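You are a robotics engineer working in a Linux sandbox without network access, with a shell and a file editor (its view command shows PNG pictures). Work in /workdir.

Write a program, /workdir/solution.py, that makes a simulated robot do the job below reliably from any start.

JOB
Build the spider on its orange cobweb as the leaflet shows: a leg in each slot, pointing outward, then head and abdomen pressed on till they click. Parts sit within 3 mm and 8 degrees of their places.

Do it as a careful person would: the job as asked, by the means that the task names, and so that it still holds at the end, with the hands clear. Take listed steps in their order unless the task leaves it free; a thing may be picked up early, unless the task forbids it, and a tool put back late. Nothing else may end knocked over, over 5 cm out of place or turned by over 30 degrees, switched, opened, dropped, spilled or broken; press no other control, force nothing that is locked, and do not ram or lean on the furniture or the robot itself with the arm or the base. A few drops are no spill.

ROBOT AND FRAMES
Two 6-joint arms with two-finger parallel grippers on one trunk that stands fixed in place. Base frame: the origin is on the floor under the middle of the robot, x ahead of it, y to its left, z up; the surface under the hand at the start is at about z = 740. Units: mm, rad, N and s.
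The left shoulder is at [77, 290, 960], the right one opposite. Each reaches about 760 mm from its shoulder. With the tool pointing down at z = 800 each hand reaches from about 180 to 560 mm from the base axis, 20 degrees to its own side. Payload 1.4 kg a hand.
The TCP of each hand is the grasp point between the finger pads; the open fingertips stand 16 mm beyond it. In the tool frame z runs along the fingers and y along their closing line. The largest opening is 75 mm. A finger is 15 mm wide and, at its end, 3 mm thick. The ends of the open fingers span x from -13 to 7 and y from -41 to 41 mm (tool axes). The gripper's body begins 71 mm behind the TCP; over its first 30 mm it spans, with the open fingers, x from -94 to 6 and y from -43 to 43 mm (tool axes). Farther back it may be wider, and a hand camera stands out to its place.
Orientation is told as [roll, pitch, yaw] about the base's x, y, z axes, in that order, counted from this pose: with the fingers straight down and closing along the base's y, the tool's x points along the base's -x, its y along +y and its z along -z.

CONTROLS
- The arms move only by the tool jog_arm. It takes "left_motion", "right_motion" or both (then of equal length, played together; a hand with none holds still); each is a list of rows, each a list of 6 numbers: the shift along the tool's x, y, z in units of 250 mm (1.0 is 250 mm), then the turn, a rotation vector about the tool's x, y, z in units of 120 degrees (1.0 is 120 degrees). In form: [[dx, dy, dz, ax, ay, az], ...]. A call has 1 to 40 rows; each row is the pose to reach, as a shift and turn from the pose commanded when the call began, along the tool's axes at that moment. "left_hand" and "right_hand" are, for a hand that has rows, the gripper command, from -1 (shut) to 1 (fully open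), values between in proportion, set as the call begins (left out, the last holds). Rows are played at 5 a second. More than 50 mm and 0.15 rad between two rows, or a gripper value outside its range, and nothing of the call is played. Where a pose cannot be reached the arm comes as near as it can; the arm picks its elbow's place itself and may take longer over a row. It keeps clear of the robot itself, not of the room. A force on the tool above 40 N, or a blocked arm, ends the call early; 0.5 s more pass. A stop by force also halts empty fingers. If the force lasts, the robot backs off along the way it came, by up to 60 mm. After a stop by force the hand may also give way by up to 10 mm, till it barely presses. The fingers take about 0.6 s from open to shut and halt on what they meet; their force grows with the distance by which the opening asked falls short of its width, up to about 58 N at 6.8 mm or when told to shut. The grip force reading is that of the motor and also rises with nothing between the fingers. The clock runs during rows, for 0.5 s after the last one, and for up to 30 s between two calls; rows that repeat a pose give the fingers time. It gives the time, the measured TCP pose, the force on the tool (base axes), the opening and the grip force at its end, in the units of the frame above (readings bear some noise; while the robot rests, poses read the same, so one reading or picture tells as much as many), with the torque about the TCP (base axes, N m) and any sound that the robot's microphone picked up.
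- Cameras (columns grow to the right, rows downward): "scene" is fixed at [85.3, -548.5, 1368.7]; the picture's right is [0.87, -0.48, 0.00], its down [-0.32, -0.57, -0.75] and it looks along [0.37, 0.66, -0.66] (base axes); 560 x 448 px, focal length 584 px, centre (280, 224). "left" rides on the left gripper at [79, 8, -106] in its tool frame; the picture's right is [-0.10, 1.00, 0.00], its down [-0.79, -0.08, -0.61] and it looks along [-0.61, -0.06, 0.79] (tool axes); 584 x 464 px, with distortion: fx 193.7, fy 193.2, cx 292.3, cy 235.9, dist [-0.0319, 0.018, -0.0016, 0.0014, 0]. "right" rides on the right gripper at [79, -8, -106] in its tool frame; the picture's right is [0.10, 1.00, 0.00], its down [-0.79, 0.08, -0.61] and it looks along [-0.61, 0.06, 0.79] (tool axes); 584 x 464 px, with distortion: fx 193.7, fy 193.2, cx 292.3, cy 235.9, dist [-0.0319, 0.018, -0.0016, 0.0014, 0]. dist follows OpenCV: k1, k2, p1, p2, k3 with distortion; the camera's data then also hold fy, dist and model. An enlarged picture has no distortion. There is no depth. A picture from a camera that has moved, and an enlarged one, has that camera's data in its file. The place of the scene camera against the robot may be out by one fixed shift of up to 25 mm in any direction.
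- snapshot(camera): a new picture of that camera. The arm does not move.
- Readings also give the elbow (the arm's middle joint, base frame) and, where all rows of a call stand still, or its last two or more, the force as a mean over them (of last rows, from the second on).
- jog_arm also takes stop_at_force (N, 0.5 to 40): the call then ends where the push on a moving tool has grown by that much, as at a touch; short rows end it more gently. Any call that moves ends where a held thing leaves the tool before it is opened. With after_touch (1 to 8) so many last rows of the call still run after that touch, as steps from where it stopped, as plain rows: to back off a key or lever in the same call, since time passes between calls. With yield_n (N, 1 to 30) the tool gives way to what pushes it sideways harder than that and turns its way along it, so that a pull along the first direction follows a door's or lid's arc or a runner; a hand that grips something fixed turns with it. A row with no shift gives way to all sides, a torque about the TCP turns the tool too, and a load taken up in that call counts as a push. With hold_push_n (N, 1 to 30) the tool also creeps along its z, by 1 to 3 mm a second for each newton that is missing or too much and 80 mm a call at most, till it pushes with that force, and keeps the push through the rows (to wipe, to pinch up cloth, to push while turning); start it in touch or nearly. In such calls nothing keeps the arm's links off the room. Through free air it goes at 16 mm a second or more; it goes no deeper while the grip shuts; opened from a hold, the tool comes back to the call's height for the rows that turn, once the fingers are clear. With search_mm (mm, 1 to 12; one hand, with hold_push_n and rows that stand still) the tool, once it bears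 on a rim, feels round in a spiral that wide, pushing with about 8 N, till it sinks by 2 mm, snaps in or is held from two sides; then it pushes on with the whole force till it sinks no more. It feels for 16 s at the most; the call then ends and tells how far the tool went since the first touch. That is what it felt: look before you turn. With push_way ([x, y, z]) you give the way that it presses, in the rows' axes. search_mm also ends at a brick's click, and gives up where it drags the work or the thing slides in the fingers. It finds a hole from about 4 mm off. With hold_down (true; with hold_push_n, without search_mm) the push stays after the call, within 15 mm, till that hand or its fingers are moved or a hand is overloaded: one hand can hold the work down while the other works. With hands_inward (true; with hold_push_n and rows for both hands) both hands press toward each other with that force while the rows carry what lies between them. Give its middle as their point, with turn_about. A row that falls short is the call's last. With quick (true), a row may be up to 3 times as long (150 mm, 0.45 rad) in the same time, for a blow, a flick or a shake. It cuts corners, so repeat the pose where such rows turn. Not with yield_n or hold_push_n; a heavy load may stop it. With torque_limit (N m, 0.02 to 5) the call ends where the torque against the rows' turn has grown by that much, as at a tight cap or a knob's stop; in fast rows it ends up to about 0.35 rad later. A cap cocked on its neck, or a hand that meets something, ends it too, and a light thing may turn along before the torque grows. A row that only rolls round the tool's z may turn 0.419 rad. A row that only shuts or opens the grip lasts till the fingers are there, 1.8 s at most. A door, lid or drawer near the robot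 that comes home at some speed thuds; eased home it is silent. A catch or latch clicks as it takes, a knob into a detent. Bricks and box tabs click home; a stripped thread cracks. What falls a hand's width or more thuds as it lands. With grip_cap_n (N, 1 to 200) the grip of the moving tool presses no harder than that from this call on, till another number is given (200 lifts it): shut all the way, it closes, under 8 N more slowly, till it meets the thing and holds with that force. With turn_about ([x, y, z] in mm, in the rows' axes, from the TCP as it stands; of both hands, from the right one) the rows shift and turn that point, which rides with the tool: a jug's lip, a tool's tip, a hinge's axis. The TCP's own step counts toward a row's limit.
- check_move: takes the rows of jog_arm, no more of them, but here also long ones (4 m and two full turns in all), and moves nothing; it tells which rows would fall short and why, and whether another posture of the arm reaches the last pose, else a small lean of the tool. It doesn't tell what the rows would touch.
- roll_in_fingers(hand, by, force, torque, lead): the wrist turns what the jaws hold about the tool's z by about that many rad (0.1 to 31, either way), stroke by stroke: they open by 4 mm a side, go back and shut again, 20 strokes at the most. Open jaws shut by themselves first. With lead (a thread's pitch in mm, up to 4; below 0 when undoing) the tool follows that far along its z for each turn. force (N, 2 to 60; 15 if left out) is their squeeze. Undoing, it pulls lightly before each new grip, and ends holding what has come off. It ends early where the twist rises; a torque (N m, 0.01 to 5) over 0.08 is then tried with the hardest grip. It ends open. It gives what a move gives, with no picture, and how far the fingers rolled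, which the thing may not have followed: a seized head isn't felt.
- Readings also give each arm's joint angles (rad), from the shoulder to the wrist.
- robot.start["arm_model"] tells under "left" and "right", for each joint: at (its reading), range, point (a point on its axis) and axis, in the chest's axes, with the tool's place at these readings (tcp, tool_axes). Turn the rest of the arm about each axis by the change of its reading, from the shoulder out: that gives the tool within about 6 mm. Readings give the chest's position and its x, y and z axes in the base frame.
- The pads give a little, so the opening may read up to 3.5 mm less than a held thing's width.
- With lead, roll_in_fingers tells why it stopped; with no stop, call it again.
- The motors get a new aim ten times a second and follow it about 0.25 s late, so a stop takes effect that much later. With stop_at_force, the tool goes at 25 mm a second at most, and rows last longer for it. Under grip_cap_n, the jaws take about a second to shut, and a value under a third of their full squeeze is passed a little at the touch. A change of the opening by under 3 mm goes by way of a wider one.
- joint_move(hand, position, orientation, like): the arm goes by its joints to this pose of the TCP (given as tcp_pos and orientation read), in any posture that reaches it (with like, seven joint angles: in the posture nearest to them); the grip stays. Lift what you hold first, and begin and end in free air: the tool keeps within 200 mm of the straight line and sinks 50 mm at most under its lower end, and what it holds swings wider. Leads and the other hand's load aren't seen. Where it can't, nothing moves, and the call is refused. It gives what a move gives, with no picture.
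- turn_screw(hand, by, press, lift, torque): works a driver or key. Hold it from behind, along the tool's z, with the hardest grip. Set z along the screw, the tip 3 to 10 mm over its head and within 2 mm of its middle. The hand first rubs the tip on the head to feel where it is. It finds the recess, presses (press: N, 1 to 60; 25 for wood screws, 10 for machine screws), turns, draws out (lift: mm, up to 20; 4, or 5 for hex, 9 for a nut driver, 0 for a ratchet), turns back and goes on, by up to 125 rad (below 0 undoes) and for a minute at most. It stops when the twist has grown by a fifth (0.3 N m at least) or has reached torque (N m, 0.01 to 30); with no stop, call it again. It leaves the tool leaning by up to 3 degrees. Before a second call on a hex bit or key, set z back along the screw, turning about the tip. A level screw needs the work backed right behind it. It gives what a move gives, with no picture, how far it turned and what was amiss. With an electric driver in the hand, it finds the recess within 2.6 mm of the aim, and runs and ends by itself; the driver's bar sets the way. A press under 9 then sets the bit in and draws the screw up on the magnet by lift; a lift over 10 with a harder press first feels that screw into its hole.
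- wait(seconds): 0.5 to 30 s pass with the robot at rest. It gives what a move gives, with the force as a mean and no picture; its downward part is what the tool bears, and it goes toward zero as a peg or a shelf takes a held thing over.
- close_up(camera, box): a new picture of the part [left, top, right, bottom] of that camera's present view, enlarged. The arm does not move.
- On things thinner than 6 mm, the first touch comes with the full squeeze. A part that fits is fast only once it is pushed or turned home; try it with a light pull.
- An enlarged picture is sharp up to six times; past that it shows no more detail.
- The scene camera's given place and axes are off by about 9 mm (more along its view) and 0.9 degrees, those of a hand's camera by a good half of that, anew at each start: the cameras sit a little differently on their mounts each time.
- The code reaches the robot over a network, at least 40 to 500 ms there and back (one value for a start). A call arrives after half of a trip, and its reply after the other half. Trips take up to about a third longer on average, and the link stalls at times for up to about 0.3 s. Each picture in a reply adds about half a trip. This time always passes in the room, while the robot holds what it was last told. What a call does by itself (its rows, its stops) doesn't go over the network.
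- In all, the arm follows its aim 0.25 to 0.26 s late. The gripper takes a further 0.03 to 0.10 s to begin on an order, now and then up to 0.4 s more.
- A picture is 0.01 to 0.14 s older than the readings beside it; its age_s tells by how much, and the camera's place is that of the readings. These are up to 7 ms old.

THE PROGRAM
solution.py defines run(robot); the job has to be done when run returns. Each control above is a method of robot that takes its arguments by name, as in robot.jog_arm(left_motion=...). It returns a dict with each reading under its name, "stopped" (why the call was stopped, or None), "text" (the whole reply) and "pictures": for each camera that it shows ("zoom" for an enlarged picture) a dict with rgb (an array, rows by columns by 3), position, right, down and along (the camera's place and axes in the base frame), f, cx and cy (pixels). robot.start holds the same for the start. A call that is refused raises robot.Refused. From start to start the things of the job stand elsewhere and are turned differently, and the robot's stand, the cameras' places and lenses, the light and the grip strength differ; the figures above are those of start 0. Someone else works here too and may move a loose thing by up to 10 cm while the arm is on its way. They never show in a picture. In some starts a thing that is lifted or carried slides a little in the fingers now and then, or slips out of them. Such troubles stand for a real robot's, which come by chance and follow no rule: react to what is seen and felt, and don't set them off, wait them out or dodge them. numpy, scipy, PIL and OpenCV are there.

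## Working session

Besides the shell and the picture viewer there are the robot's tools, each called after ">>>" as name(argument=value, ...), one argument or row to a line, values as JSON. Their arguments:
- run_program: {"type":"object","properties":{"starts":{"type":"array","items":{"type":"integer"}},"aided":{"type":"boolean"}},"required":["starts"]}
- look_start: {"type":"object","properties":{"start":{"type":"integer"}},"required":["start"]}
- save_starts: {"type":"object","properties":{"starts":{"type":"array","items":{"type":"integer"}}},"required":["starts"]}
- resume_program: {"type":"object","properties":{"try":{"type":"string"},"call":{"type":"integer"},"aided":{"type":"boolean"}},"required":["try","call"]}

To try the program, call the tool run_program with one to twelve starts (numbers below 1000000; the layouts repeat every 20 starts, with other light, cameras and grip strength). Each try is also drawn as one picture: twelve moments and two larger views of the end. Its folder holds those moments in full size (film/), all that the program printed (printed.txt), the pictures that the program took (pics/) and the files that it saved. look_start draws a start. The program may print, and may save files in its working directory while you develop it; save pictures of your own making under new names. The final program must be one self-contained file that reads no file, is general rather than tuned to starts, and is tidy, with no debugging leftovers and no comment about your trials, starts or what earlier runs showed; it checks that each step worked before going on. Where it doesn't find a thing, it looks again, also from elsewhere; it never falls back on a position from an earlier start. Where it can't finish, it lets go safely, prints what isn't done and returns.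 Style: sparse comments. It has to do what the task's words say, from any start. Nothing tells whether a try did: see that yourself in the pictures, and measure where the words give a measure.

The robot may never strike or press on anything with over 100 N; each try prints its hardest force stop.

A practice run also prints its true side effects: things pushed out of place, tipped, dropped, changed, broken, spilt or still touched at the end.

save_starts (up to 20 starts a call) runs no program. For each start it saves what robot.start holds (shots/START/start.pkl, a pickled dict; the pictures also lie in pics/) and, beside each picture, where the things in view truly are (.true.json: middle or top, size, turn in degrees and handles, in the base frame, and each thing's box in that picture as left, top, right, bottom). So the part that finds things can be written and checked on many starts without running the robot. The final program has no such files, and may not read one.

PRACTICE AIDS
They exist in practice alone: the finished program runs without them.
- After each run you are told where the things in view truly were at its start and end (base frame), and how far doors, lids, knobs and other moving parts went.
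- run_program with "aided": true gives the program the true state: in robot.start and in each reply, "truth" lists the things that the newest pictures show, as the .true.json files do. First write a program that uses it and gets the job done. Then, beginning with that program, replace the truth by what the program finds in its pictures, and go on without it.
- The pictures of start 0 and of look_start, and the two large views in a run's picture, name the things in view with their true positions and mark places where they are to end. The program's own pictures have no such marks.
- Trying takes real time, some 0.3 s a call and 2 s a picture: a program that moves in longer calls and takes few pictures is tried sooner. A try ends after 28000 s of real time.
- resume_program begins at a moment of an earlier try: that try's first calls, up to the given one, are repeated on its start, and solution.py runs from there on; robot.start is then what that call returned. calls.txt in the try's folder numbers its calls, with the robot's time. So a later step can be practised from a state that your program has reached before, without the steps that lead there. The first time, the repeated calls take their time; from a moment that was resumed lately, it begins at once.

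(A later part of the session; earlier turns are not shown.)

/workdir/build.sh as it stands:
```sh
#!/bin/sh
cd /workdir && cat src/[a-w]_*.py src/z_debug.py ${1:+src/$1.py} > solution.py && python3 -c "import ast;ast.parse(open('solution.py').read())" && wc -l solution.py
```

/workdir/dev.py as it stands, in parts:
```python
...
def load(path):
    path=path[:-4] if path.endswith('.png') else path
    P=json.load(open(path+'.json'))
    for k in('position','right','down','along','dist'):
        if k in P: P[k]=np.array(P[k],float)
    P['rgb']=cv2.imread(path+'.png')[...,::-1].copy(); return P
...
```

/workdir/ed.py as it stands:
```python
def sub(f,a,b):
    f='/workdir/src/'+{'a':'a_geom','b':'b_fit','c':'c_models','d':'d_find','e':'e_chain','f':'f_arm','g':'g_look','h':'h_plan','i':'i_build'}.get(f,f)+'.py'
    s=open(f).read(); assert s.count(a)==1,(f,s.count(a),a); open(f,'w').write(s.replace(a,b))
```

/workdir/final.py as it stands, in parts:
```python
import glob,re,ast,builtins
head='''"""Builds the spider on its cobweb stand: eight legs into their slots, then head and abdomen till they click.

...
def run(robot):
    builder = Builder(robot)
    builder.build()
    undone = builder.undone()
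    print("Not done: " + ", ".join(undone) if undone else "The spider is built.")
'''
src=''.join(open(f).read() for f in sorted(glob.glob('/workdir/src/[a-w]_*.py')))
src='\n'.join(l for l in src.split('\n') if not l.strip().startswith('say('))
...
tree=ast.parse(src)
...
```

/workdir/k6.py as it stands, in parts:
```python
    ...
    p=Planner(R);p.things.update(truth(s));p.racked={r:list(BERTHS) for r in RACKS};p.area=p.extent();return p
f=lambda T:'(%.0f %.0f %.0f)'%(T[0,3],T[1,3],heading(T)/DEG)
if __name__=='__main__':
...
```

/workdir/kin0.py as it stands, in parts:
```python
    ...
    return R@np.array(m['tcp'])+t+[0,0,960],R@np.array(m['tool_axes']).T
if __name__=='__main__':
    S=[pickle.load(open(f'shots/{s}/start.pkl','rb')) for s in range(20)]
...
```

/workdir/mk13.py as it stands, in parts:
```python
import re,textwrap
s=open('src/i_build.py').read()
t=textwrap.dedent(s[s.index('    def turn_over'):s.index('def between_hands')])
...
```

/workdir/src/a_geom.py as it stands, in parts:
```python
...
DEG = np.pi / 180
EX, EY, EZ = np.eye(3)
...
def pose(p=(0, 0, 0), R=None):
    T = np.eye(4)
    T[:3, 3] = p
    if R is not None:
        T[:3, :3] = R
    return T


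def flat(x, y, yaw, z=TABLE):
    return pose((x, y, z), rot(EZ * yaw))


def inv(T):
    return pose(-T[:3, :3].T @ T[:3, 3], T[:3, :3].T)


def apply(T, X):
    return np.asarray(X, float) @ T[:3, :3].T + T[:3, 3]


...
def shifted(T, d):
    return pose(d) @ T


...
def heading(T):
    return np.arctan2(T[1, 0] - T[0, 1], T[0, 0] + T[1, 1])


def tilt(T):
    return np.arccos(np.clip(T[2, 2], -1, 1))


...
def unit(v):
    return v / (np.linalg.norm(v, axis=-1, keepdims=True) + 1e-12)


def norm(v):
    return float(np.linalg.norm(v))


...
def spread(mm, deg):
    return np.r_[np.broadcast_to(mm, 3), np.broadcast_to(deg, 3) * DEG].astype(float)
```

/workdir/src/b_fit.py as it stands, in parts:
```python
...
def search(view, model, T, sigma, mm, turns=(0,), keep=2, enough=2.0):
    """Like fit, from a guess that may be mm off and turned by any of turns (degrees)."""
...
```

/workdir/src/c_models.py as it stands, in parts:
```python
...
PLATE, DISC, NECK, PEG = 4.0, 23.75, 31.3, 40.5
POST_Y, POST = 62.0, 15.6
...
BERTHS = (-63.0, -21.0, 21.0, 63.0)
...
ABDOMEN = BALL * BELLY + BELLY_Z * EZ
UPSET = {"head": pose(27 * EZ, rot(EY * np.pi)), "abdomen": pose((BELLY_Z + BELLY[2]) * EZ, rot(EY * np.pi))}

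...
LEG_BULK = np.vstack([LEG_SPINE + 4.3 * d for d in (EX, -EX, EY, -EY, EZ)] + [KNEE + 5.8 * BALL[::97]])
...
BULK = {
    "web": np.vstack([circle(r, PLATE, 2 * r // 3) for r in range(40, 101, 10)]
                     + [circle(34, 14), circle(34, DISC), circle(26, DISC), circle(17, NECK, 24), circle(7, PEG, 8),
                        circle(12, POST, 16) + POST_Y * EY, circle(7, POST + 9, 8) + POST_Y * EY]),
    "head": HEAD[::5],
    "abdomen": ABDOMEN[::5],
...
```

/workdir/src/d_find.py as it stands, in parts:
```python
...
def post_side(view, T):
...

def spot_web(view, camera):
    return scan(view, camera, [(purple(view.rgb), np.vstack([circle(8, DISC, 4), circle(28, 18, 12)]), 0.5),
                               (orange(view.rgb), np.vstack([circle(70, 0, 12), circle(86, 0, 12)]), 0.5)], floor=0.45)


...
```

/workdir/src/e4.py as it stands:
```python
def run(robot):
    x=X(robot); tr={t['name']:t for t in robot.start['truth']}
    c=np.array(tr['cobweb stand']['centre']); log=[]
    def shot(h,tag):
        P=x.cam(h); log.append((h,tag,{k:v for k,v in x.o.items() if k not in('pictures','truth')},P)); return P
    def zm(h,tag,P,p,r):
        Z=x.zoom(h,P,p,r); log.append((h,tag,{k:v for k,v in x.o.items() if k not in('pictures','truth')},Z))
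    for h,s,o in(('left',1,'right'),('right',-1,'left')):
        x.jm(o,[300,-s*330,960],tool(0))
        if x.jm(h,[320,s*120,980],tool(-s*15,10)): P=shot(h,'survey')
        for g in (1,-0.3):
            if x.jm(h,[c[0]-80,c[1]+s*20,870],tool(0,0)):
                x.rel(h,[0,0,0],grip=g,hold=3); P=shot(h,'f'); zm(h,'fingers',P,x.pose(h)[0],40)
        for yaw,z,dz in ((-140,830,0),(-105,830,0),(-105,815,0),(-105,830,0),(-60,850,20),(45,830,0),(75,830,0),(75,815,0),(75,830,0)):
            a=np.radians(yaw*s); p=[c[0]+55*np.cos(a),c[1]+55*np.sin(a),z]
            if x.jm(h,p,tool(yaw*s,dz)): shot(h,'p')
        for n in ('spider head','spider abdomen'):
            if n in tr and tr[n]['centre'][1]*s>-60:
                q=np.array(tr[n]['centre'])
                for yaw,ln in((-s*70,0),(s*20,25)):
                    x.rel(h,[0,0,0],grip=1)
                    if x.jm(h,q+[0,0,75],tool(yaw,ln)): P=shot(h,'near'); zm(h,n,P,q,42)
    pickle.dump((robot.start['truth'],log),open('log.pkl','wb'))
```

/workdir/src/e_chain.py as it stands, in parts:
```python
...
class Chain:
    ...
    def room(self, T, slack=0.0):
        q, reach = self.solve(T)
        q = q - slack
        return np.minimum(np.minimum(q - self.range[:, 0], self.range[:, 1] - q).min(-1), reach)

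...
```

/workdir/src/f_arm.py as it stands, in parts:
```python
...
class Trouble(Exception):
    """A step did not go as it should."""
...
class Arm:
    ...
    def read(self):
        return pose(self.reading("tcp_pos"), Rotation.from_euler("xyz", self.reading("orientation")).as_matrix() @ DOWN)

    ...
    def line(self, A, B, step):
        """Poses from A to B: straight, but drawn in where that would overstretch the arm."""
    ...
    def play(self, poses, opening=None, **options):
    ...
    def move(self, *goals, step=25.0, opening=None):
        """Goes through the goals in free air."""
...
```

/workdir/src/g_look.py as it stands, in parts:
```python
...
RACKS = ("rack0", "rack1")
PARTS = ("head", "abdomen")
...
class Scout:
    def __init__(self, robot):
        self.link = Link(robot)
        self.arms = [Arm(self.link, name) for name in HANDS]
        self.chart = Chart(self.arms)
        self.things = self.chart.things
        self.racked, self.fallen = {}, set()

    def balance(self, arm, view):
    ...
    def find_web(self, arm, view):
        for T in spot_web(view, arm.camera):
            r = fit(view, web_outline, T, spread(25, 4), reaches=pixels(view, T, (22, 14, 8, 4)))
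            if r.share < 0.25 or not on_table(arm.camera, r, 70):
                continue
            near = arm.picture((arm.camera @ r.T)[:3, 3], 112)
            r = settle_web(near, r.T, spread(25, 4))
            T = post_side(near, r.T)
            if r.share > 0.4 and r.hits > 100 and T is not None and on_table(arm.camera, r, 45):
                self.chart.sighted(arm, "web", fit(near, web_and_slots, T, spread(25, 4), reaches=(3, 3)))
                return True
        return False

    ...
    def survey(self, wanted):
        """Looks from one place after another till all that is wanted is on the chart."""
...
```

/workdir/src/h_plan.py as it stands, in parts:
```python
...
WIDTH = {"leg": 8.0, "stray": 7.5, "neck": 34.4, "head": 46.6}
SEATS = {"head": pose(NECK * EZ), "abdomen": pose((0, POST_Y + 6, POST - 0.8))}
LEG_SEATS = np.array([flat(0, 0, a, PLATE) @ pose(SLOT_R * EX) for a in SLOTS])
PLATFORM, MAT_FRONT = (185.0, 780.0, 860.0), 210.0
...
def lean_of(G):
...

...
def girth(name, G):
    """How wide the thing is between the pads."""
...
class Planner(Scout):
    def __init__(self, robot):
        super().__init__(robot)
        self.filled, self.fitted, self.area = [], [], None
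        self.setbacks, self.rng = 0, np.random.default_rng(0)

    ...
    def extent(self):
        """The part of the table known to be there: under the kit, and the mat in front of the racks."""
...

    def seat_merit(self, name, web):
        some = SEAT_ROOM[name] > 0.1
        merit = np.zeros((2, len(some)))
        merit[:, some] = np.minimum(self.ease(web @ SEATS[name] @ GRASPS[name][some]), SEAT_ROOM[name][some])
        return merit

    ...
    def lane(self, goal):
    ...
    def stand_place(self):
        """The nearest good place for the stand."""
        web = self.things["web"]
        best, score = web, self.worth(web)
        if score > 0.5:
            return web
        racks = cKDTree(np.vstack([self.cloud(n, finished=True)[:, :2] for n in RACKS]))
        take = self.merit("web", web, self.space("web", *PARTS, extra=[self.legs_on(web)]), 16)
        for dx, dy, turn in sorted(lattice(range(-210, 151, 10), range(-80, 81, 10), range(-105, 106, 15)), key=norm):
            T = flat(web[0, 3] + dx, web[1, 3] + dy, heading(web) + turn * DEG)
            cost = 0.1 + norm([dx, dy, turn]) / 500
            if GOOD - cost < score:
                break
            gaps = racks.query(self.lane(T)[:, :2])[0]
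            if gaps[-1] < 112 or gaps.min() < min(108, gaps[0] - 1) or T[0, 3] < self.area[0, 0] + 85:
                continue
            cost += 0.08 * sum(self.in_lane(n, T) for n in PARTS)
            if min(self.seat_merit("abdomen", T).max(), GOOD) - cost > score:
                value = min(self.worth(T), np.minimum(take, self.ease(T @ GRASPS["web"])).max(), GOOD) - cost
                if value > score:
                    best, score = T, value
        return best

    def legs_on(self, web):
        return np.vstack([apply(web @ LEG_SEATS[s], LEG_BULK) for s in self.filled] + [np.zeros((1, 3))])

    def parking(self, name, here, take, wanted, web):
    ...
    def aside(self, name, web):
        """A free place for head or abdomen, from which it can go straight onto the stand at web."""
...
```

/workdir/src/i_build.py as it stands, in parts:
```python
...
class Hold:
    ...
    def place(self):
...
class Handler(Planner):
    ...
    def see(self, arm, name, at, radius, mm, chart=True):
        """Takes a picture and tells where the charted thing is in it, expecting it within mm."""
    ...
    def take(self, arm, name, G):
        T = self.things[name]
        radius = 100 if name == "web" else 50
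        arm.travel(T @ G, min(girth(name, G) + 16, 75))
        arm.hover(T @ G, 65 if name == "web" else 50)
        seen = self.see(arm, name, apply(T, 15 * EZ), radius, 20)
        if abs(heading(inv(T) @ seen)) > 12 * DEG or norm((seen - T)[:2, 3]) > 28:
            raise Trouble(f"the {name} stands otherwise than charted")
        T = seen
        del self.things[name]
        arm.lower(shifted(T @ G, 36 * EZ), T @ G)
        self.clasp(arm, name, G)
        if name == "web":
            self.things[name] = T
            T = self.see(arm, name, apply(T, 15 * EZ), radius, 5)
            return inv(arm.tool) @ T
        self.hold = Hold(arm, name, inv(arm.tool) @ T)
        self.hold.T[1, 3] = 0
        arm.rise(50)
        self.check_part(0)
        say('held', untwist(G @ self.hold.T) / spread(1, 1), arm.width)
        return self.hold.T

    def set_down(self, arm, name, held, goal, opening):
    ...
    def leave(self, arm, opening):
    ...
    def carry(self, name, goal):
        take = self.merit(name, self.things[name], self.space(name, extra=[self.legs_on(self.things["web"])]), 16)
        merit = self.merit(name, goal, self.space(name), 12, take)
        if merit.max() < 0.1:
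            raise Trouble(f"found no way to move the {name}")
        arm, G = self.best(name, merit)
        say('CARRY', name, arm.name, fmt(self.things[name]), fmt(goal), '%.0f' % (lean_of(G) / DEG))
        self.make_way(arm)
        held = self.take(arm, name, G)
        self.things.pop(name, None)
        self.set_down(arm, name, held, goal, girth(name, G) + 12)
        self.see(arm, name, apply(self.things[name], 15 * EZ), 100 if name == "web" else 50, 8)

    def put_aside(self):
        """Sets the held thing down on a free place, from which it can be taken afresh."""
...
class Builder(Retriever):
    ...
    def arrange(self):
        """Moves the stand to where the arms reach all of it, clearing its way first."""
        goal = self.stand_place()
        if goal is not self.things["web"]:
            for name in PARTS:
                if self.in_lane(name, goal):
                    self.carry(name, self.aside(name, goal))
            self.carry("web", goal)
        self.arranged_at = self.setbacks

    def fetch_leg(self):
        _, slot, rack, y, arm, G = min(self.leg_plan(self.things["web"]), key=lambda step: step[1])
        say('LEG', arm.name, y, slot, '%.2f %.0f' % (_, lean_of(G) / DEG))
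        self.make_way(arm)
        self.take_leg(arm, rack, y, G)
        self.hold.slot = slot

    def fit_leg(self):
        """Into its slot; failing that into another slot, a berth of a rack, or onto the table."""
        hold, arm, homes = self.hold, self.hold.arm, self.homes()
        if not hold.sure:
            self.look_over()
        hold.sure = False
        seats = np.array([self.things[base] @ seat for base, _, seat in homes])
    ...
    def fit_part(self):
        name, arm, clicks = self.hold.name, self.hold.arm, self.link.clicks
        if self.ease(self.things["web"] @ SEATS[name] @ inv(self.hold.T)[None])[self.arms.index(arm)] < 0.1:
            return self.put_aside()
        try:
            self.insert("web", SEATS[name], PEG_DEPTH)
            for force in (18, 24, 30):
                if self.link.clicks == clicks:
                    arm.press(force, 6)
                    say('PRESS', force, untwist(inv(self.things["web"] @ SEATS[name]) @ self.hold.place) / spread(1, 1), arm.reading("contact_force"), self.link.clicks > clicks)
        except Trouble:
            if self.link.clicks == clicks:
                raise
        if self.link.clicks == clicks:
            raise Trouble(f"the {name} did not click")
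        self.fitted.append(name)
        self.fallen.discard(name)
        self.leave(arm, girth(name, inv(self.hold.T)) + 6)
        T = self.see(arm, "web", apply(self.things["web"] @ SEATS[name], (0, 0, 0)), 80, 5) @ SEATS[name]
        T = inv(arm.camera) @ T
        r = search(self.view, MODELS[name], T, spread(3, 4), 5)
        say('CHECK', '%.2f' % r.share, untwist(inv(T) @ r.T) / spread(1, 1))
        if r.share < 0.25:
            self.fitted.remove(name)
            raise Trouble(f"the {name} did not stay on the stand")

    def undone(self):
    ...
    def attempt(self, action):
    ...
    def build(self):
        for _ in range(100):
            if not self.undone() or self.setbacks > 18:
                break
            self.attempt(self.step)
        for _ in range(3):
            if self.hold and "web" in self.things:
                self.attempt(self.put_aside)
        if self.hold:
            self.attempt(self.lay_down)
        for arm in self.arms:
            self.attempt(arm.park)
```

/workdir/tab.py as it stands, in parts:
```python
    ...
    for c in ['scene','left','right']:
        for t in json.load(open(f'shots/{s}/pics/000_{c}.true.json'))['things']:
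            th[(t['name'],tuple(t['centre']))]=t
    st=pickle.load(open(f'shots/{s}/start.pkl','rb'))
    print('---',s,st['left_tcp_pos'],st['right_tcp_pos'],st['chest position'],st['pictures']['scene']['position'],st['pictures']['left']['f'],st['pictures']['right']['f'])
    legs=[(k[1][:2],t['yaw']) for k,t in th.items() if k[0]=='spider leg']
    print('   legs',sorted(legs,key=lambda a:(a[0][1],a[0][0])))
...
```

```bash
cd /workdir && python3 - <<'E'
from ed import sub
sub('h','''SEATS = {"head": pose(NECK * EZ), "abdomen": pose((0, POST_Y + 6, POST - 0.8))}
''','')
sub('c','''UPSET = {"head"''','''SEATS = {"head": pose(NECK * EZ), "abdomen": pose((0, POST_Y + 6, POST - 0.8))}
UPSET = {"head"''')
sub('d','''def spot_web(view, camera):''','''def abdomen_side(view, T):
    turns = [T @ flat(0, 0, k * 30 * DEG, 0) for k in range(12)]
    hits = np.array([search(view, abdomen_model, S @ SEATS["abdomen"], spread(2, 2), 3).hits for S in turns])
    best, second = np.argsort(-hits)[:2]
    say('abdomen side', hits)
    return turns[best] if hits[best] > max(40, 1.4 * hits[second]) else None


def spot_web(view, camera):''')
sub('g','''        self.racked, self.fallen = {}, set()
''','''        self.racked, self.filled, self.fitted, self.fallen = {}, [], [], set()
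''')
sub('g','''            T = post_side(near, r.T)
''','''            T = (abdomen_side if "abdomen" in self.fitted else post_side)(near, r.T)
''')
sub('h','''        self.filled, self.fitted, self.area = [], [], None
''','''        self.area, self.origin = None, None
''')
sub('h','''        take = self.merit("web", web, self.space("web", *PARTS, extra=[self.legs_on(web)]), 16)
''','''        take = self.merit("web", web, self.space("web", *PARTS, extra=[self.limbs_on(web)]), 16)
''')
sub('h','''    def legs_on(self, web):
        return np.vstack([apply(web @ LEG_SEATS[s], LEG_BULK) for s in self.filled] + [np.zeros((1, 3))])
''','''    def astray(self, web):
        """How far the stand at web is from where it was found; up to 1 it counts as in place."""
        shift = inv(self.origin) @ web
        return max(norm(shift[:2, 3]) / 35, abs(heading(shift)) / (20 * DEG))

    def way_back(self):
        """A place near where it was found that the stand can be taken to in one go."""
        web, space = self.things["web"], self.space("web")
        take = self.merit("web", web, self.space("web", extra=[self.limbs_on(web)]), 16)
        shift, turn = (self.origin - web)[:2, 3], heading(inv(web) @ self.origin)
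        best, score = None, -np.inf
        for s, t in itertools.product(np.linspace(0.25, 1, 7), repeat=2):
            T = flat(*(web[:2, 3] + s * shift), heading(web) + t * turn)
            gaps, merit = space.tree.query(self.lane(T))[0], self.merit("web", T, space, 12, take).max()
            value = min(merit, 0.5) - 0.2 * self.astray(T) - 0.2 * (self.astray(T) > 0.75)
            if gaps.min() > min(108, gaps[0] - 1) and merit > 0.12 and value > score:
                best, score = T, value
        if best is None:
            raise Trouble("found no way to put the stand back")
        return best

    def limbs_on(self, web):
        """Points of the legs and the abdomen, as far as they are on the stand."""
        X = [apply(LEG_SEATS[s], LEG_BULK) for s in self.filled]
        X += [apply(SEATS["abdomen"], BULK["abdomen"])] * ("abdomen" in self.fitted)
        return np.vstack([apply(web, V) for V in X] + [np.zeros((1, 3))])
''')
s=open('src/i_build.py').read().replace('self.legs_on(','self.limbs_on(');open('src/i_build.py','w').write(s)
sub('i','''        self.see(arm, name, apply(self.things[name], 15 * EZ), 100 if name == "web" else 50, 8)
''','''        self.see(arm, name, apply(self.things[name], 15 * EZ), 100 if name == "web" else 50, 8)
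        return arm
''')
sub('i','''                    self.carry(name, self.aside(name, goal))
            self.carry("web", goal)
        self.arranged_at = self.setbacks
''','''                    self.carry(name, self.aside(name, goal))
            if self.origin is None:
                self.origin = self.things["web"]
            self.carry("web", goal)
        self.arranged_at = self.setbacks

    def displaced(self):
        return self.origin is not None and ("web" not in self.things or self.astray(self.things["web"]) > 1)

    def put_back(self):
        """Returns the stand to where it was found."""
        self.survey(["web"])
        if self.displaced():
            arm = self.carry("web", self.way_back())
            if "head" in self.fitted:
                self.check_fitted(arm, "head")
''')
sub('i','''        self.leave(arm, girth(name, inv(self.hold.T)) + 6)
        T = self.see(''','''        self.leave(arm, girth(name, inv(self.hold.T)) + 6)
        self.check_fitted(arm, name)

    def check_fitted(self, arm, name):
        T = self.see(''')
sub('i','''            self.attempt(self.lay_down)
        for arm in self.arms:''','''            self.attempt(self.lay_down)
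        for _ in range(4):
            if self.displaced() and not self.hold:
                self.attempt(self.put_back)
        for arm in self.arms:''')
s=open('final.py').read().replace('undone = builder.undone()\n','undone = builder.undone() + ["putting the stand back"] * builder.displaced()\n');open('final.py','w').write(s)
E
grep -n "def heading\|def flat\|def wrap" -A3 src/a_geom.py
cat > src/x15.py <<'E'

@guarded
def run(robot):
    b = Builder(robot)
    b.build()
    print(b.undone(), b.displaced(), b.origin is not None and fmt(b.origin), "web" in b.things and fmt(b.things["web"]))
    b.things.pop("web", None)
    b.attempt(lambda: b.survey(["web"]))
    print("found again", "web" in b.things and fmt(b.things["web"]))
    for arm in b.arms:
        b.attempt(arm.park)
E
cat > pb1.py <<'E'
import glob,pickle,json,sys,time,numpy as np
G={'__name__':'s'};exec(''.join(open(f).read() for f in sorted(glob.glob('src/[a-w]_*.py')))+'\ndef say(*a): pass\n',G);globals().update({k:v for k,v in G.items() if k!='__name__'})
f=lambda T:'(%.0f %.0f %.0f)'%(T[0,3],T[1,3],heading(T)/DEG)
for s in map(int,sys.argv[1:]):
    class R: start=pickle.load(open(f'shots/{s}/start.pkl','rb'))
    th={}
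    for c in('scene','left','right'):
        for t in json.load(open(f'shots/{s}/pics/000_{c}.true.json'))['things']: th[t['name'],tuple(t['centre'])]=t
    b=Builder(R);P=lambda t:flat(*t['centre'][:2],t['yaw']*DEG)
    for (n,_),t in th.items():
        k={'cobweb stand':'web','spider head':'head','spider abdomen':'abdomen'}.get(n)
        if k:b.things[k]=P(t)
    for r,sg in zip(RACKS,(1,-1)):
        L=[t for (n,_),t in th.items() if n=='spider leg' and t['yaw']*sg>0];c=np.mean([t['centre'] for t in L],0)
        b.things[r]=flat(c[0],c[1]-30*sg,sg*90*DEG);b.racked[r]=list(BERTHS)
    b.area=b.extent();w=b.things['web'];g=b.stand_place()
    if g is w: print(s,'stays');continue
    b.origin=w;b.things['web']=g;b.filled=list(range(8));b.fitted=list(PARTS)
    for n in PARTS:b.things.pop(n,None)
    for r in RACKS:b.racked[r]=[]
    out=[s,f(w),'->',f(g),'%.2f'%b.astray(g)]
    for _ in range(4):
        if not b.displaced():break
        t=time.time()
        try:T=b.way_back()
        except Exception as e: out+=[repr(e)];break
        web=b.things['web'];take=b.merit("web",web,b.space("web",extra=[b.limbs_on(web)]),16);m=b.merit('web',T,b.space('web'),12,take);arm,Gr=b.best('web',m)
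        out+=['|',f(T),'ast %.2f merit %.2f take %.2f %s lean %.0f yaw %.0f %.1fs'%(b.astray(T),m.max(),take.max(),arm.name,lean_of(Gr)/DEG,heading(Gr)/DEG,time.time()-t)];b.things['web']=T
    print(*out,flush=True)
E
(python3 pb1.py 0 1 2 3 4 5 6 7 8 9 > pbA.txt 2>&1 &) ; python3 pb1.py 10 11 12 13 14 15 16 17 18 19 > pbB.txt 2>&1; sleep 20; cat pbA.txt pbB.txt
```

```text
35:def flat(x, y, yaw, z=TABLE):
36-    return pose((x, y, z), rot(EZ * yaw))
37-
38-
--
63:def heading(T):
64-    return np.arctan2(T[1, 0] - T[0, 1], T[0, 0] + T[1, 1])
65-
66-
--
80:def wrap(a):
81-    return (a + np.pi) % (2 * np.pi) - np.pi
82-
83-
0 stays
1 stays
2 stays
3 (519 -20 89) -> (449 -20 74) 2.00 | (519 -20 89) ast 0.00 merit 0.40 take 0.40 left lean 30 yaw 180 0.1s
4 (519 -22 -86) -> (449 -12 -101) 2.02 | (519 -22 -86) ast 0.00 merit 0.40 take 0.40 right lean 30 yaw 180 0.1s
5 (423 80 87) -> (353 60 72) 2.08 | (423 80 87) ast 0.00 merit 0.40 take 0.40 left lean 30 yaw 180 0.1s
6 (502 -20 -87) -> (442 -10 -87) 1.74 | (502 -20 -87) ast 0.00 merit 0.40 take 0.40 right lean 30 yaw 180 0.1s
7 (525 -34 91) -> (445 -4 76) 2.44 | (515 -30 89) ast 0.31 merit 0.40 take 0.40 left lean 30 yaw 180 0.1s
8 (550 30 1) -> (410 30 1) 4.00 | (550 30 1) ast 0.00 merit 0.28 take 0.29 left lean 30 yaw 0 0.1s
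9 (490 -26 -86) -> (450 -6 -86) 1.28 | (490 -26 -86) ast 0.00 merit 0.40 take 0.40 right lean 30 yaw 180 0.1s
10 (527 -19 13) -> (447 1 73) 3.00 | (527 -19 13) ast 0.00 merit 0.28 take 0.40 right lean 30 yaw 0 0.1s
11 (490 49 -92) -> (420 39 -77) 2.02 | (490 49 -92) ast 0.00 merit 0.40 take 0.40 right lean 30 yaw 180 0.1s
12 stays
13 (481 -24 -97) -> (451 -4 -97) 1.03 | (481 -24 -97) ast 0.00 merit 0.40 take 0.40 right lean 30 yaw 180 0.1s
14 (501 50 -89) -> (441 20 -89) 1.92 | (501 50 -89) ast 0.00 merit 0.40 take 0.40 right lean 30 yaw 180 0.1s
15 (476 -7 -87) -> (446 -7 -87) 0.86
16 (526 36 10) -> (436 16 70) 3.00 | (526 36 10) ast 0.00 merit 0.28 take 0.40 right lean 30 yaw 0 0.1s
17 stays
18 stays
19 (453 34 -93) -> (433 24 -78) 0.75
```

```bash
cd /workdir && python3 - <<'E'
from ed import sub
sub('h','''    def seat_merit(self, name, web):''','''    def play(self, name):
        """How much wider than the thing the fingers open: less where one goes between head and abdomen."""
        return 12 if name == "web" and "abdomen" in self.fitted else 16

    def take_merit(self, name):
        space = self.space(name, extra=[self.limbs_on(self.things["web"])])
        return self.merit(name, self.things[name], space, self.play(name))

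    def put_merit(self, name, goal, take):
        return self.merit(name, goal, self.space(name), self.play(name) - 4, take)

    def seat_merit(self, name, web):''')
sub('h','''        web, space = self.things["web"], self.space("web")
        take = self.merit("web", web, self.space("web", extra=[self.limbs_on(web)]), 16)
''','''        web, others, take = self.things["web"], self.space("web").tree, self.take_merit("web")
''')
sub('h','''            gaps, merit = space.tree.query(self.lane(T))[0], self.merit("web", T, space, 12, take).max()
''','''            gaps, merit = others.query(self.lane(T))[0], self.put_merit("web", T, take).max()
''')
sub('i','''        take = self.merit(name, self.things[name], self.space(name, extra=[self.limbs_on(self.things["web"])]), 16)
        merit = self.merit(name, goal, self.space(name), 12, take)
''','''        merit = self.put_merit(name, goal, self.take_merit(name))
''')
sub('i','''self.set_down(arm, name, held, goal, girth(name, G) + 12)''','''self.set_down(arm, name, held, goal, girth(name, G) + self.play(name) - 4)''')
sub('i','''min(girth(name, G) + 16, 75))''','''min(girth(name, G) + self.play(name), 75))''')
s=open('pb1.py').read().replace('''take=b.merit("web",web,b.space("web",extra=[b.limbs_on(web)]),16);m=b.merit('web',T,b.space('web'),12,take)''','''take=b.take_merit('web');m=b.put_merit('web',T,take)''');open('pb1.py','w').write(s)
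E
(python3 pb1.py 3 4 5 6 7 8 9 > pbA.txt 2>&1 &) ; python3 pb1.py 10 11 13 14 15 16 19 > pbB.txt 2>&1; sleep 8; cat pbA.txt pbB.txt; grep -h "CARRY web" runs/0[34]*/said.txt | grep -E "y-?[0-9]\.[0-9] t0.0\) \(" | head
```

```text
3 (519 -20 89) -> (449 -20 74) 2.00 | (519 -20 89) ast 0.00 merit 0.59 take 0.70 left lean 30 yaw 180 0.1s
4 (519 -22 -86) -> (449 -12 -101) 2.02 | (519 -22 -86) ast 0.00 merit 0.70 take 0.70 right lean 30 yaw 180 0.1s
5 (423 80 87) -> (353 60 72) 2.08 | (423 80 87) ast 0.00 merit 0.70 take 0.70 left lean 30 yaw 180 0.1s
6 (502 -20 -87) -> (442 -10 -87) 1.74 | (502 -20 -87) ast 0.00 merit 0.70 take 0.70 right lean 30 yaw 180 0.1s
7 (525 -34 91) -> (445 -4 76) 2.44 | (525 -34 91) ast 0.00 merit 0.57 take 0.70 right lean 20 yaw -15 0.1s
8 (550 30 1) -> (410 30 1) 4.00 | (550 30 1) ast 0.00 merit 0.54 take 0.60 left lean 30 yaw 0 0.1s
9 (490 -26 -86) -> (450 -6 -86) 1.28 | (490 -26 -86) ast 0.00 merit 0.70 take 0.70 right lean 30 yaw 180 0.1s
10 (527 -19 13) -> (447 1 73) 3.00 | (527 -19 13) ast 0.00 merit 0.60 take 0.70 right lean 20 yaw 0 0.1s
11 (490 49 -92) -> (420 39 -77) 2.02 | (490 49 -92) ast 0.00 merit 0.70 take 0.70 right lean 30 yaw 180 0.1s
13 (481 -24 -97) -> (451 -4 -97) 1.03 | (481 -24 -97) ast 0.00 merit 0.70 take 0.70 right lean 30 yaw 180 0.1s
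14 (501 50 -89) -> (441 20 -89) 1.92 | (501 50 -89) ast 0.00 merit 0.66 take 0.70 right lean 30 yaw 180 0.1s
15 (476 -7 -87) -> (446 -7 -87) 0.86
16 (526 36 10) -> (436 16 70) 3.00 | (526 36 10) ast 0.00 merit 0.60 take 0.70 left lean 20 yaw 0 0.1s
19 (453 34 -93) -> (433 24 -78) 0.75
#23 CARRY web left (534.4 18.5 0.0 y7.0 t0.0) (454.4 -1.5 0.0 y97.0 t0.0) 24
#40 CARRY web left (561.4 24.2 0.0 y-0.2 t0.0) (441.4 14.2 0.0 y-90.2 t0.0) 32
#39 CARRY web left (534.3 17.8 0.0 y6.9 t0.0) (414.3 -2.2 0.0 y-38.1 t0.0) 24
#40 CARRY web left (562.0 24.5 0.0 y-0.2 t0.0) (442.0 14.5 0.0 y-90.2 t0.0) 32
#41 CARRY web left (534.6 17.7 0.0 y6.9 t0.0) (414.6 -2.3 0.0 y-38.1 t0.0) 24
#40 CARRY web left (561.8 24.4 0.0 y-0.2 t0.0) (441.8 14.4 0.0 y-90.2 t0.0) 32
```

```bash
cd /workdir && python3 - <<'E'
from ed import sub
sub('h','''        best, score = None, -np.inf
        for s, t in itertools.product(np.linspace(0.25, 1, 7), repeat=2):''','''        shift *= 1 - 12 / max(norm(shift), 12)
        best, score = None, -np.inf
        for s, t in itertools.product(np.linspace(0.25, 1, 7), repeat=2):''')
sub('h','''"""A place near where it was found that the stand can be taken to in one go."""''','''"""A place just short of where it was found, or as near as the stand can be taken in one go."""''')
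s=open('pb1.py').read()
s=s.replace(";b.things['web']=T\n","""
        path=arm.line(shifted(web@Gr,7*EZ),shifted(T@Gr,7*EZ),10);S=[p@inv(Gr) for p in path]
        turn=heading(inv(web)@T);fl=np.array([flat(*(web[:2,3]+t*(T-web)[:2,3]),heading(web)+t*turn)@Gr for t in np.linspace(0,1,9)])
        out+=['tilt %.1f off %.1f room %.2f'%(max(tilt(x) for x in S)/DEG,max(abs(np.cross(unit((T-web)[:3,3]),(x-web)[:3,3])[2]) for x in S),arm.room(fl).min())];b.things['web']=T
""").replace("g=b.stand_place()\n","g=b.stand_place() if not os.environ.get('G') else flat(w[0,3]-120,w[1,3]-10,heading(w)+float(os.environ['G'])*DEG)\n").replace('import glob','import os,glob')
open('pb1.py','w').write(s)
E
(python3 pb1.py 3 4 5 7 8 > pbA.txt 2>&1 &) ; python3 pb1.py 10 11 16 > pbB.txt 2>&1; for g in -90 -45 90; do G=$g python3 pb1.py 8 16; done; sleep 3; cat pbA.txt pbB.txt
```

```text
8 (550 30 1) -> (430 20 -89) 4.50 | (538 29 1) ast 0.34 merit 0.60 take 0.70 left lean 20 yaw 0 0.1s tilt 5.0 off 3.0 room 0.13
16 (526 36 10) -> (406 26 -80) 4.50 | (514 35 10) ast 0.34 merit 0.60 take 0.70 left lean 20 yaw 0 0.1s tilt 4.9 off 2.5 room 0.33
8 (550 30 1) -> (430 20 -44) 3.44 | (538 29 -5) ast 0.34 merit 0.60 take 0.70 left lean 20 yaw 0 0.1s tilt 0.8 off 0.3 room 0.15
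16 (526 36 10) -> (406 26 -35) 3.44 | (514 35 4) ast 0.34 merit 0.60 take 0.70 left lean 20 yaw 0 0.1s tilt 0.7 off 0.2 room 0.35
8 (550 30 1) -> (430 20 91) 4.50 | (538 29 1) ast 0.34 merit 0.54 take 0.70 right lean 30 yaw 0 0.1s tilt 8.1 off 4.3 room 0.18
16 (526 36 10) -> (406 26 100) 4.50 | (514 35 10) ast 0.34 merit 0.54 take 0.70 right lean 30 yaw 0 0.1s tilt 8.1 off 5.1 room 0.39
3 (519 -20 89) -> (449 -20 74) 2.00 | (507 -20 83) ast 0.34 merit 0.70 take 0.70 left lean 30 yaw 180 0.1s tilt 0.0 off 0.0 room 0.16
4 (519 -22 -86) -> (449 -12 -101) 2.02 | (507 -20 -92) ast 0.34 merit 0.70 take 0.70 right lean 30 yaw 180 0.1s tilt 0.2 off 0.2 room 0.44
5 (423 80 87) -> (353 60 72) 2.08 | (411 77 81) ast 0.34 merit 0.70 take 0.70 left lean 30 yaw 180 0.1s tilt 0.0 off 0.0 room 0.77
7 (525 -34 91) -> (445 -4 76) 2.44 | (514 -30 85) ast 0.34 merit 0.60 take 0.70 right lean 20 yaw 0 0.1s tilt 0.2 off 0.2 room 0.22
8 (550 30 1) -> (410 30 1) 4.00 | (538 30 1) ast 0.34 merit 0.60 take 0.60 left lean 20 yaw 0 0.1s tilt 0.1 off 0.0 room 0.14
10 (527 -19 13) -> (447 1 73) 3.00 | (515 -16 13) ast 0.34 merit 0.60 take 0.70 right lean 20 yaw 0 0.1s tilt 2.2 off 1.4 room 0.30
11 (490 49 -92) -> (420 39 -77) 2.02 | (478 47 -86) ast 0.34 merit 0.70 take 0.70 right lean 30 yaw 180 0.1s tilt 0.1 off 0.0 room 0.32
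16 (526 36 10) -> (436 16 70) 3.00 | (514 33 10) ast 0.34 merit 0.60 take 0.70 left lean 20 yaw 0 0.1s tilt 3.5 off 1.3 room 0.14
```

```bash
cd /workdir && python3 - <<'E'
from ed import sub
sub('h','''def platform_gap(X):''','''def part_way(A, B, shift, turn):
    """The place on the table that has those shares of the shift and the turn from A to B."""
    return flat(*(A + shift * (B - A))[:2, 3], heading(A) + turn * heading(inv(A) @ B))


def platform_gap(X):''')
sub('h','''        shift, turn = (self.origin - web)[:2, 3], heading(inv(web) @ self.origin)
        shift *= 1 - 12 / max(norm(shift), 12)
        best, score = None, -np.inf
        for s, t in itertools.product(np.linspace(0.25, 1, 7), repeat=2):
            T = flat(*(web[:2, 3] + s * shift), heading(web) + t * turn)
''','''        short = 1 - 12 / max(norm((self.origin - web)[:2, 3]), 12)
        best, score = None, -np.inf
        for shift, turn in itertools.product(np.linspace(1, 0.25, 7), repeat=2):
            T = part_way(web, self.origin, shift * short, turn)
''')
sub('h','''merit > 0.12 and value > score:''','''merit > 0.12 and value > score + 0.01:''')
sub('i','''            arm.move(shifted(arm.aim, 7 * EZ), shifted(goal @ inv(held), 7 * EZ), step=10)
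''','''            way = [part_way(arm.aim @ held, goal, t, t) @ inv(held) for t in (0.25, 0.5, 0.75, 1)]
            arm.move(*[shifted(W, 7 * EZ) for W in [arm.aim] + way], step=10)
''')
E
python3 pb1.py 3 8 16; ./build.sh x15
```

```text
3 (519 -20 89) -> (449 -20 74) 2.00 | (507 -20 89) ast 0.34 merit 0.70 take 0.70 left lean 30 yaw 180 0.1s tilt 0.2 off 0.1 room 0.24
8 (550 30 1) -> (410 30 1) 4.00 | (538 30 1) ast 0.34 merit 0.60 take 0.60 left lean 20 yaw 0 0.1s tilt 0.1 off 0.0 room 0.14
16 (526 36 10) -> (436 16 70) 3.00 | (514 33 10) ast 0.34 merit 0.60 take 0.70 left lean 20 yaw 0 0.1s tilt 3.5 off 1.3 room 0.14
2301 solution.py
```

>>> run_program(
  starts=[108,110,114,116,105,107],
)

```text
start 108: the program ran to its end; ended at 612 s after 284 calls; force stops 0; side effects: none; picture: runs/046_start108/film.png
truly, at the start (base frame, mm): cobweb stand middle [550.0, 30.0, 760.0], turned 1.0 degrees; spider leg middle [438.0, 204.0, 772.0], turned 90.0 degrees; spider leg middle [480.0, 204.0, 772.0], turned 90.0 degrees; spider leg middle [522.0, 204.0, 772.0], turned 90.0 degrees; spider leg middle [564.0, 204.0, 772.0], turned 90.0 degrees; spider leg middle [438.0, -140.0, 772.0], turned -90.0 degrees; spider leg middle [480.0, -140.0, 772.0], turned -90.0 degrees; spider leg middle [522.0, -140.0, 772.0], turned -90.0 degrees; spider leg middle [564.0, -140.0, 772.0], turned -90.0 degrees; spider head middle [329.0, -214.0, 753.0], turned 174.0 degrees; spider abdomen middle [378.0, 30.0, 761.0], turned 116.0 degrees; pelvis middle [366.0, -408.0, 753.0], turned -80.0 degrees; ribcage middle [371.0, -308.0, 765.0], turned -98.0 degrees; grinning skull middle [452.0, -378.0, 773.0], turned -105.0 degrees; backbone middle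 [451.0, -288.0, 758.0], turned -70.0 degrees; graveyard plinth middle [501.0, -543.0, 771.0], turned -90.0 degrees
truly, at the end (base frame, mm): cobweb stand middle [537.0, 30.0, 760.0], turned 0.0 degrees; spider leg middle [589.0, 13.0, 776.0], turned -18.0 degrees; spider leg middle [572.0, -12.0, 776.0], turned -51.0 degrees; spider leg middle [499.0, 70.0, 776.0], turned 134.0 degrees; spider leg middle [484.0, 44.0, 776.0], turned 166.0 degrees; spider leg middle [501.0, -11.0, 776.0], turned -131.0 degrees; spider leg middle [575.0, 69.0, 776.0], turned 46.0 degrees; spider leg middle [484.0, 14.0, 776.0], turned -163.0 degrees; spider leg middle [590.0, 43.0, 776.0], turned 13.0 degrees; spider head middle [537.0, 30.0, 785.0], turned 1.0 degrees; spider abdomen middle [537.0, 97.0, 777.0], turned -1.0 degrees; pelvis middle [366.0, -408.0, 753.0], turned -80.0 degrees; ribcage middle [371.0, -308.0, 765.0], turned -98.0 degrees; grinning skull middle [452.0, -378.0, 773.0], turned -105.0 degrees; backbone middle [451.0, -288.0, 758.0], turned -70.0 degrees; graveyard plinth middle [501.0, -543.0, 771.0], turned -90.0 degrees
[] False (561.8 23.8 0.0 y-0.2 t0.0) (547.6 24.6 0.0 y-0.9 t0.0)
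found again (549.5 27.4 0.0 y-0.8 t0.0)
calls 284 pics 93 cpu 15

start 110: the program ran to its end; ended at 528 s after 290 calls; force stops 0; side effects: none; picture: runs/046_start110/film.png
truly, at the start (base frame, mm): cobweb stand middle [527.0, -19.0, 760.0], turned 13.0 degrees; spider leg middle [438.0, 154.0, 772.0], turned 90.0 degrees; spider leg middle [480.0, 154.0, 772.0], turned 90.0 degrees; spider leg middle [522.0, 154.0, 772.0], turned 90.0 degrees; spider leg middle [564.0, 154.0, 772.0], turned 90.0 degrees; spider leg middle [438.0, -190.0, 772.0], turned -90.0 degrees; spider leg middle [480.0, -190.0, 772.0], turned -90.0 degrees; spider leg middle [522.0, -190.0, 772.0], turned -90.0 degrees; spider leg middle [564.0, -190.0, 772.0], turned -90.0 degrees; spider head middle [350.0, -29.0, 753.0], turned -42.0 degrees; spider abdomen middle [348.0, -205.0, 761.0], turned 21.0 degrees; pelvis middle [366.0, -458.0, 753.0], turned -80.0 degrees; ribcage middle [371.0, -358.0, 765.0], turned -98.0 degrees; grinning skull middle [452.0, -428.0, 773.0], turned -105.0 degrees; graveyard plinth middle [501.0, -593.0, 771.0], turned -90.0 degrees; arm bone middle [565.0, -445.0, 768.0], turned 180.0 degrees
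truly, at the end (base frame, mm): cobweb stand middle [512.0, -21.0, 760.0], turned 14.0 degrees; spider leg middle [567.0, -25.0, 776.0], turned -4.0 degrees; spider leg middle [466.0, 9.0, 776.0], turned 148.0 degrees; spider leg middle [557.0, -53.0, 776.0], turned -35.0 degrees; spider leg middle [458.0, -20.0, 776.0], turned 179.0 degrees; spider leg middle [488.0, -70.0, 776.0], turned -116.0 degrees; spider leg middle [561.0, 5.0, 776.0], turned 28.0 degrees; spider leg middle [540.0, 27.0, 776.0], turned 60.0 degrees; spider leg middle [466.0, -50.0, 776.0], turned -149.0 degrees; spider head middle [513.0, -21.0, 785.0], turned 13.0 degrees; spider abdomen middle [496.0, 44.0, 777.0], turned 14.0 degrees; ribcage middle [371.0, -358.0, 765.0], turned -98.0 degrees; pelvis middle [366.0, -458.0, 753.0], turned -80.0 degrees; grinning skull middle [452.0, -428.0, 773.0], turned -105.0 degrees; backbone middle [451.0, -338.0, 758.0], turned -70.0 degrees; leg bone middle [564.0, -369.0, 767.0], turned 180.0 degrees
Setback: the abdomen is not where it was
[] False (519.9 -8.3 0.0 y14.9 t0.0) (503.9 -9.8 0.0 y15.4 t0.0)
found again (505.6 -9.0 0.0 y15.7 t0.0)
calls 290 pics 97 cpu 14

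start 114: the program ran to its end; ended at 563 s after 289 calls; force stops 0; side effects: none; picture: runs/046_start114/film.png
truly, at the start (base frame, mm): cobweb stand middle [501.0, 50.0, 760.0], turned -89.0 degrees; spider leg middle [438.0, 204.0, 772.0], turned 90.0 degrees; spider leg middle [480.0, 204.0, 772.0], turned 90.0 degrees; spider leg middle [522.0, 204.0, 772.0], turned 90.0 degrees; spider leg middle [564.0, 204.0, 772.0], turned 90.0 degrees; spider leg middle [438.0, -140.0, 772.0], turned -90.0 degrees; spider leg middle [480.0, -140.0, 772.0], turned -90.0 degrees; spider leg middle [522.0, -140.0, 772.0], turned -90.0 degrees; spider leg middle [564.0, -140.0, 772.0], turned -90.0 degrees; spider head middle [363.0, 136.0, 753.0], turned -90.0 degrees; spider abdomen middle [319.0, -60.0, 761.0], turned -101.0 degrees; ribcage middle [371.0, -308.0, 765.0], turned -98.0 degrees; backbone middle [451.0, -288.0, 758.0], turned -70.0 degrees; grinning skull middle [452.0, -378.0, 773.0], turned -105.0 degrees; leg bone middle [564.0, -281.0, 767.0], turned 180.0 degrees; pelvis middle [366.0, -408.0, 753.0], turned -80.0 degrees
truly, at the end (base frame, mm): cobweb stand middle [489.0, 44.0, 760.0], turned -89.0 degrees; spider leg middle [473.0, -8.0, 776.0], turned -106.0 degrees; spider leg middle [448.0, 8.0, 776.0], turned -139.0 degrees; spider leg middle [527.0, 83.0, 776.0], turned 45.0 degrees; spider leg middle [501.0, 98.0, 776.0], turned 77.0 degrees; spider leg middle [446.0, 79.0, 776.0], turned 141.0 degrees; spider leg middle [529.0, 7.0, 776.0], turned -43.0 degrees; spider leg middle [471.0, 97.0, 776.0], turned 108.0 degrees; spider leg middle [503.0, -9.0, 776.0], turned -74.0 degrees; spider head middle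 [489.0, 45.0, 786.0], turned -87.0 degrees; spider abdomen middle [556.0, 46.0, 777.0], turned -89.0 degrees; pelvis middle [366.0, -408.0, 753.0], turned -80.0 degrees; ribcage middle [371.0, -308.0, 765.0], turned -98.0 degrees; grinning skull middle [452.0, -378.0, 773.0], turned -105.0 degrees; backbone middle [451.0, -288.0, 758.0], turned -70.0 degrees; graveyard plinth middle [501.0, -543.0, 771.0], turned -90.0 degrees
[] False (498.6 49.4 0.0 y-89.5 t0.0) (486.1 43.7 0.0 y-89.5 t0.0)
found again (488.5 46.1 0.0 y-89.1 t0.0)
calls 289 pics 93 cpu 13

start 116: the program ran to its end; ended at 605 s after 294 calls; force stops 0; side effects: none; picture: runs/046_start116/film.png
truly, at the start (base frame, mm): cobweb stand middle [526.0, 36.0, 760.0], turned 10.0 degrees; spider leg middle [388.0, 204.0, 772.0], turned 90.0 degrees; spider leg middle [430.0, 204.0, 772.0], turned 90.0 degrees; spider leg middle [472.0, 204.0, 772.0], turned 90.0 degrees; spider leg middle [514.0, 204.0, 772.0], turned 90.0 degrees; spider leg middle [388.0, -140.0, 772.0], turned -90.0 degrees; spider leg middle [430.0, -140.0, 772.0], turned -90.0 degrees; spider leg middle [472.0, -140.0, 772.0], turned -90.0 degrees; spider leg middle [514.0, -140.0, 772.0], turned -90.0 degrees; spider head middle [342.0, 85.0, 753.0], turned 58.0 degrees; spider abdomen middle [283.0, -119.0, 761.0], turned 1.0 degrees; pelvis middle [316.0, -408.0, 753.0], turned -80.0 degrees; grinning skull middle [402.0, -378.0, 773.0], turned -105.0 degrees; ribcage middle [321.0, -308.0, 765.0], turned -98.0 degrees; backbone middle [401.0, -288.0, 758.0], turned -70.0 degrees; graveyard plinth middle [451.0, -543.0, 771.0], turned -90.0 degrees
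truly, at the end (base frame, mm): cobweb stand middle [513.0, 36.0, 760.0], turned 9.0 degrees; spider leg middle [544.0, 82.0, 776.0], turned 56.0 degrees; spider leg middle [485.0, -10.0, 776.0], turned -121.0 degrees; spider leg middle [567.0, 28.0, 776.0], turned -8.0 degrees; spider leg middle [554.0, 1.0, 776.0], turned -41.0 degrees; spider leg middle [458.0, 42.0, 776.0], turned 174.0 degrees; spider leg middle [464.0, 12.0, 776.0], turned -153.0 degrees; spider leg middle [563.0, 58.0, 776.0], turned 23.0 degrees; spider leg middle [470.0, 70.0, 776.0], turned 141.0 degrees; spider head middle [513.0, 36.0, 785.0], turned 8.0 degrees; spider abdomen middle [502.0, 103.0, 777.0], turned 9.0 degrees; ribcage middle [321.0, -308.0, 765.0], turned -98.0 degrees; pelvis middle [316.0, -408.0, 753.0], turned -80.0 degrees; grinning skull middle [402.0, -378.0, 773.0], turned -105.0 degrees; backbone middle [401.0, -288.0, 758.0], turned -70.0 degrees; leg bone middle [514.0, -319.0, 767.0], turned 180.0 degrees
[] False (534.3 17.5 0.0 y6.9 t0.0) (519.4 16.9 0.0 y6.1 t0.0)
found again (519.6 17.2 0.0 y5.9 t0.0)
calls 294 pics 95 cpu 18

start 105: the program ran to its end; ended at 534 s after 285 calls; force stops 0; side effects: none; picture: runs/046_start105/film.png
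truly, at the start (base frame, mm): cobweb stand middle [423.0, 80.0, 760.0], turned 87.0 degrees; spider leg middle [388.0, 254.0, 772.0], turned 90.0 degrees; spider leg middle [430.0, 254.0, 772.0], turned 90.0 degrees; spider leg middle [472.0, 254.0, 772.0], turned 90.0 degrees; spider leg middle [514.0, 254.0, 772.0], turned 90.0 degrees; spider leg middle [388.0, -90.0, 772.0], turned -90.0 degrees; spider leg middle [430.0, -90.0, 772.0], turned -90.0 degrees; spider leg middle [472.0, -90.0, 772.0], turned -90.0 degrees; spider leg middle [514.0, -90.0, 772.0], turned -90.0 degrees; spider head middle [293.0, 250.0, 753.0], turned -29.0 degrees; spider abdomen middle [301.0, -103.0, 761.0], turned -32.0 degrees; pelvis middle [316.0, -358.0, 753.0], turned -80.0 degrees; grinning skull middle [402.0, -328.0, 773.0], turned -105.0 degrees; ribcage middle [321.0, -258.0, 765.0], turned -98.0 degrees; graveyard plinth middle [451.0, -493.0, 771.0], turned -90.0 degrees; backbone middle [401.0, -238.0, 758.0], turned -70.0 degrees
truly, at the end (base frame, mm): cobweb stand middle [411.0, 77.0, 760.0], turned 87.0 degrees; spider leg middle [401.0, 132.0, 776.0], turned 101.0 degrees; spider leg middle [431.0, 129.0, 776.0], turned 69.0 degrees; spider leg middle [456.0, 110.0, 776.0], turned 37.0 degrees; spider leg middle [425.0, 24.0, 776.0], turned -76.0 degrees; spider leg middle [370.0, 42.0, 776.0], turned -139.0 degrees; spider leg middle [395.0, 25.0, 776.0], turned -108.0 degrees; spider leg middle [451.0, 40.0, 776.0], turned -44.0 degrees; spider leg middle [374.0, 118.0, 776.0], turned 133.0 degrees; spider head middle [411.0, 78.0, 785.0], turned 87.0 degrees; spider abdomen middle [345.0, 82.0, 777.0], turned 87.0 degrees; pelvis middle [316.0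, -358.0, 753.0], turned -80.0 degrees; ribcage middle [321.0, -258.0, 765.0], turned -98.0 degrees; grinning skull middle [402.0, -328.0, 773.0], turned -105.0 degrees; backbone middle [401.0, -238.0, 758.0], turned -70.0 degrees; graveyard plinth middle [451.0, -493.0, 771.0], turned -90.0 degrees
Setback: the web is not where it was
[] False (433.3 74.1 0.0 y85.5 t0.0) (419.1 71.7 0.0 y84.9 t0.0)
found again (420.5 74.3 0.0 y85.2 t0.0)
calls 285 pics 95 cpu 17

start 107: the program ran to its end; ended at 481 s after 268 calls; force stops 0; side effects: none; picture: runs/046_start107/film.png
truly, at the start (base frame, mm): cobweb stand middle [525.0, -34.0, 760.0], turned 91.0 degrees; spider leg middle [438.0, 154.0, 772.0], turned 90.0 degrees; spider leg middle [480.0, 154.0, 772.0], turned 90.0 degrees; spider leg middle [522.0, 154.0, 772.0], turned 90.0 degrees; spider leg middle [564.0, 154.0, 772.0], turned 90.0 degrees; spider leg middle [438.0, -190.0, 772.0], turned -90.0 degrees; spider leg middle [480.0, -190.0, 772.0], turned -90.0 degrees; spider leg middle [522.0, -190.0, 772.0], turned -90.0 degrees; spider leg middle [564.0, -190.0, 772.0], turned -90.0 degrees; spider head middle [315.0, 35.0, 753.0], turned 124.0 degrees; spider abdomen middle [329.0, -79.0, 761.0], turned -38.0 degrees; pelvis middle [366.0, -458.0, 753.0], turned -80.0 degrees; grinning skull middle [452.0, -428.0, 773.0], turned -105.0 degrees; ribcage middle [371.0, -358.0, 765.0], turned -98.0 degrees; graveyard plinth middle [501.0, -593.0, 771.0], turned -90.0 degrees; backbone middle [451.0, -338.0, 758.0], turned -70.0 degrees
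truly, at the end (base frame, mm): cobweb stand middle [515.0, -28.0, 760.0], turned 91.0 degrees; spider leg middle [531.0, 24.0, 776.0], turned 74.0 degrees; spider leg middle [504.0, -82.0, 776.0], turned -102.0 degrees; spider leg middle [556.0, 8.0, 776.0], turned 42.0 degrees; spider leg middle [477.0, -67.0, 776.0], turned -135.0 degrees; spider leg middle [558.0, -63.0, 776.0], turned -39.0 degrees; spider leg middle [475.0, 9.0, 776.0], turned 138.0 degrees; spider leg middle [501.0, 24.0, 776.0], turned 106.0 degrees; spider leg middle [534.0, -80.0, 776.0], turned -71.0 degrees; spider head middle [516.0, -28.0, 785.0], turned 92.0 degrees; spider abdomen middle [449.0, -30.0, 777.0], turned 91.0 degrees; ribcage middle [371.0, -358.0, 765.0], turned -98.0 degrees; pelvis middle [366.0, -458.0, 753.0], turned -80.0 degrees; grinning skull middle [452.0, -428.0, 773.0], turned -105.0 degrees; backbone middle [451.0, -338.0, 758.0], turned -70.0 degrees; leg bone middle [564.0, -369.0, 767.0], turned 180.0 degrees
[] False (527.7 -37.7 0.0 y90.7 t0.0) (515.4 -30.9 0.0 y90.9 t0.0)
found again (517.9 -33.0 0.0 y90.7 t0.0)
calls 268 pics 90 cpu 12
```

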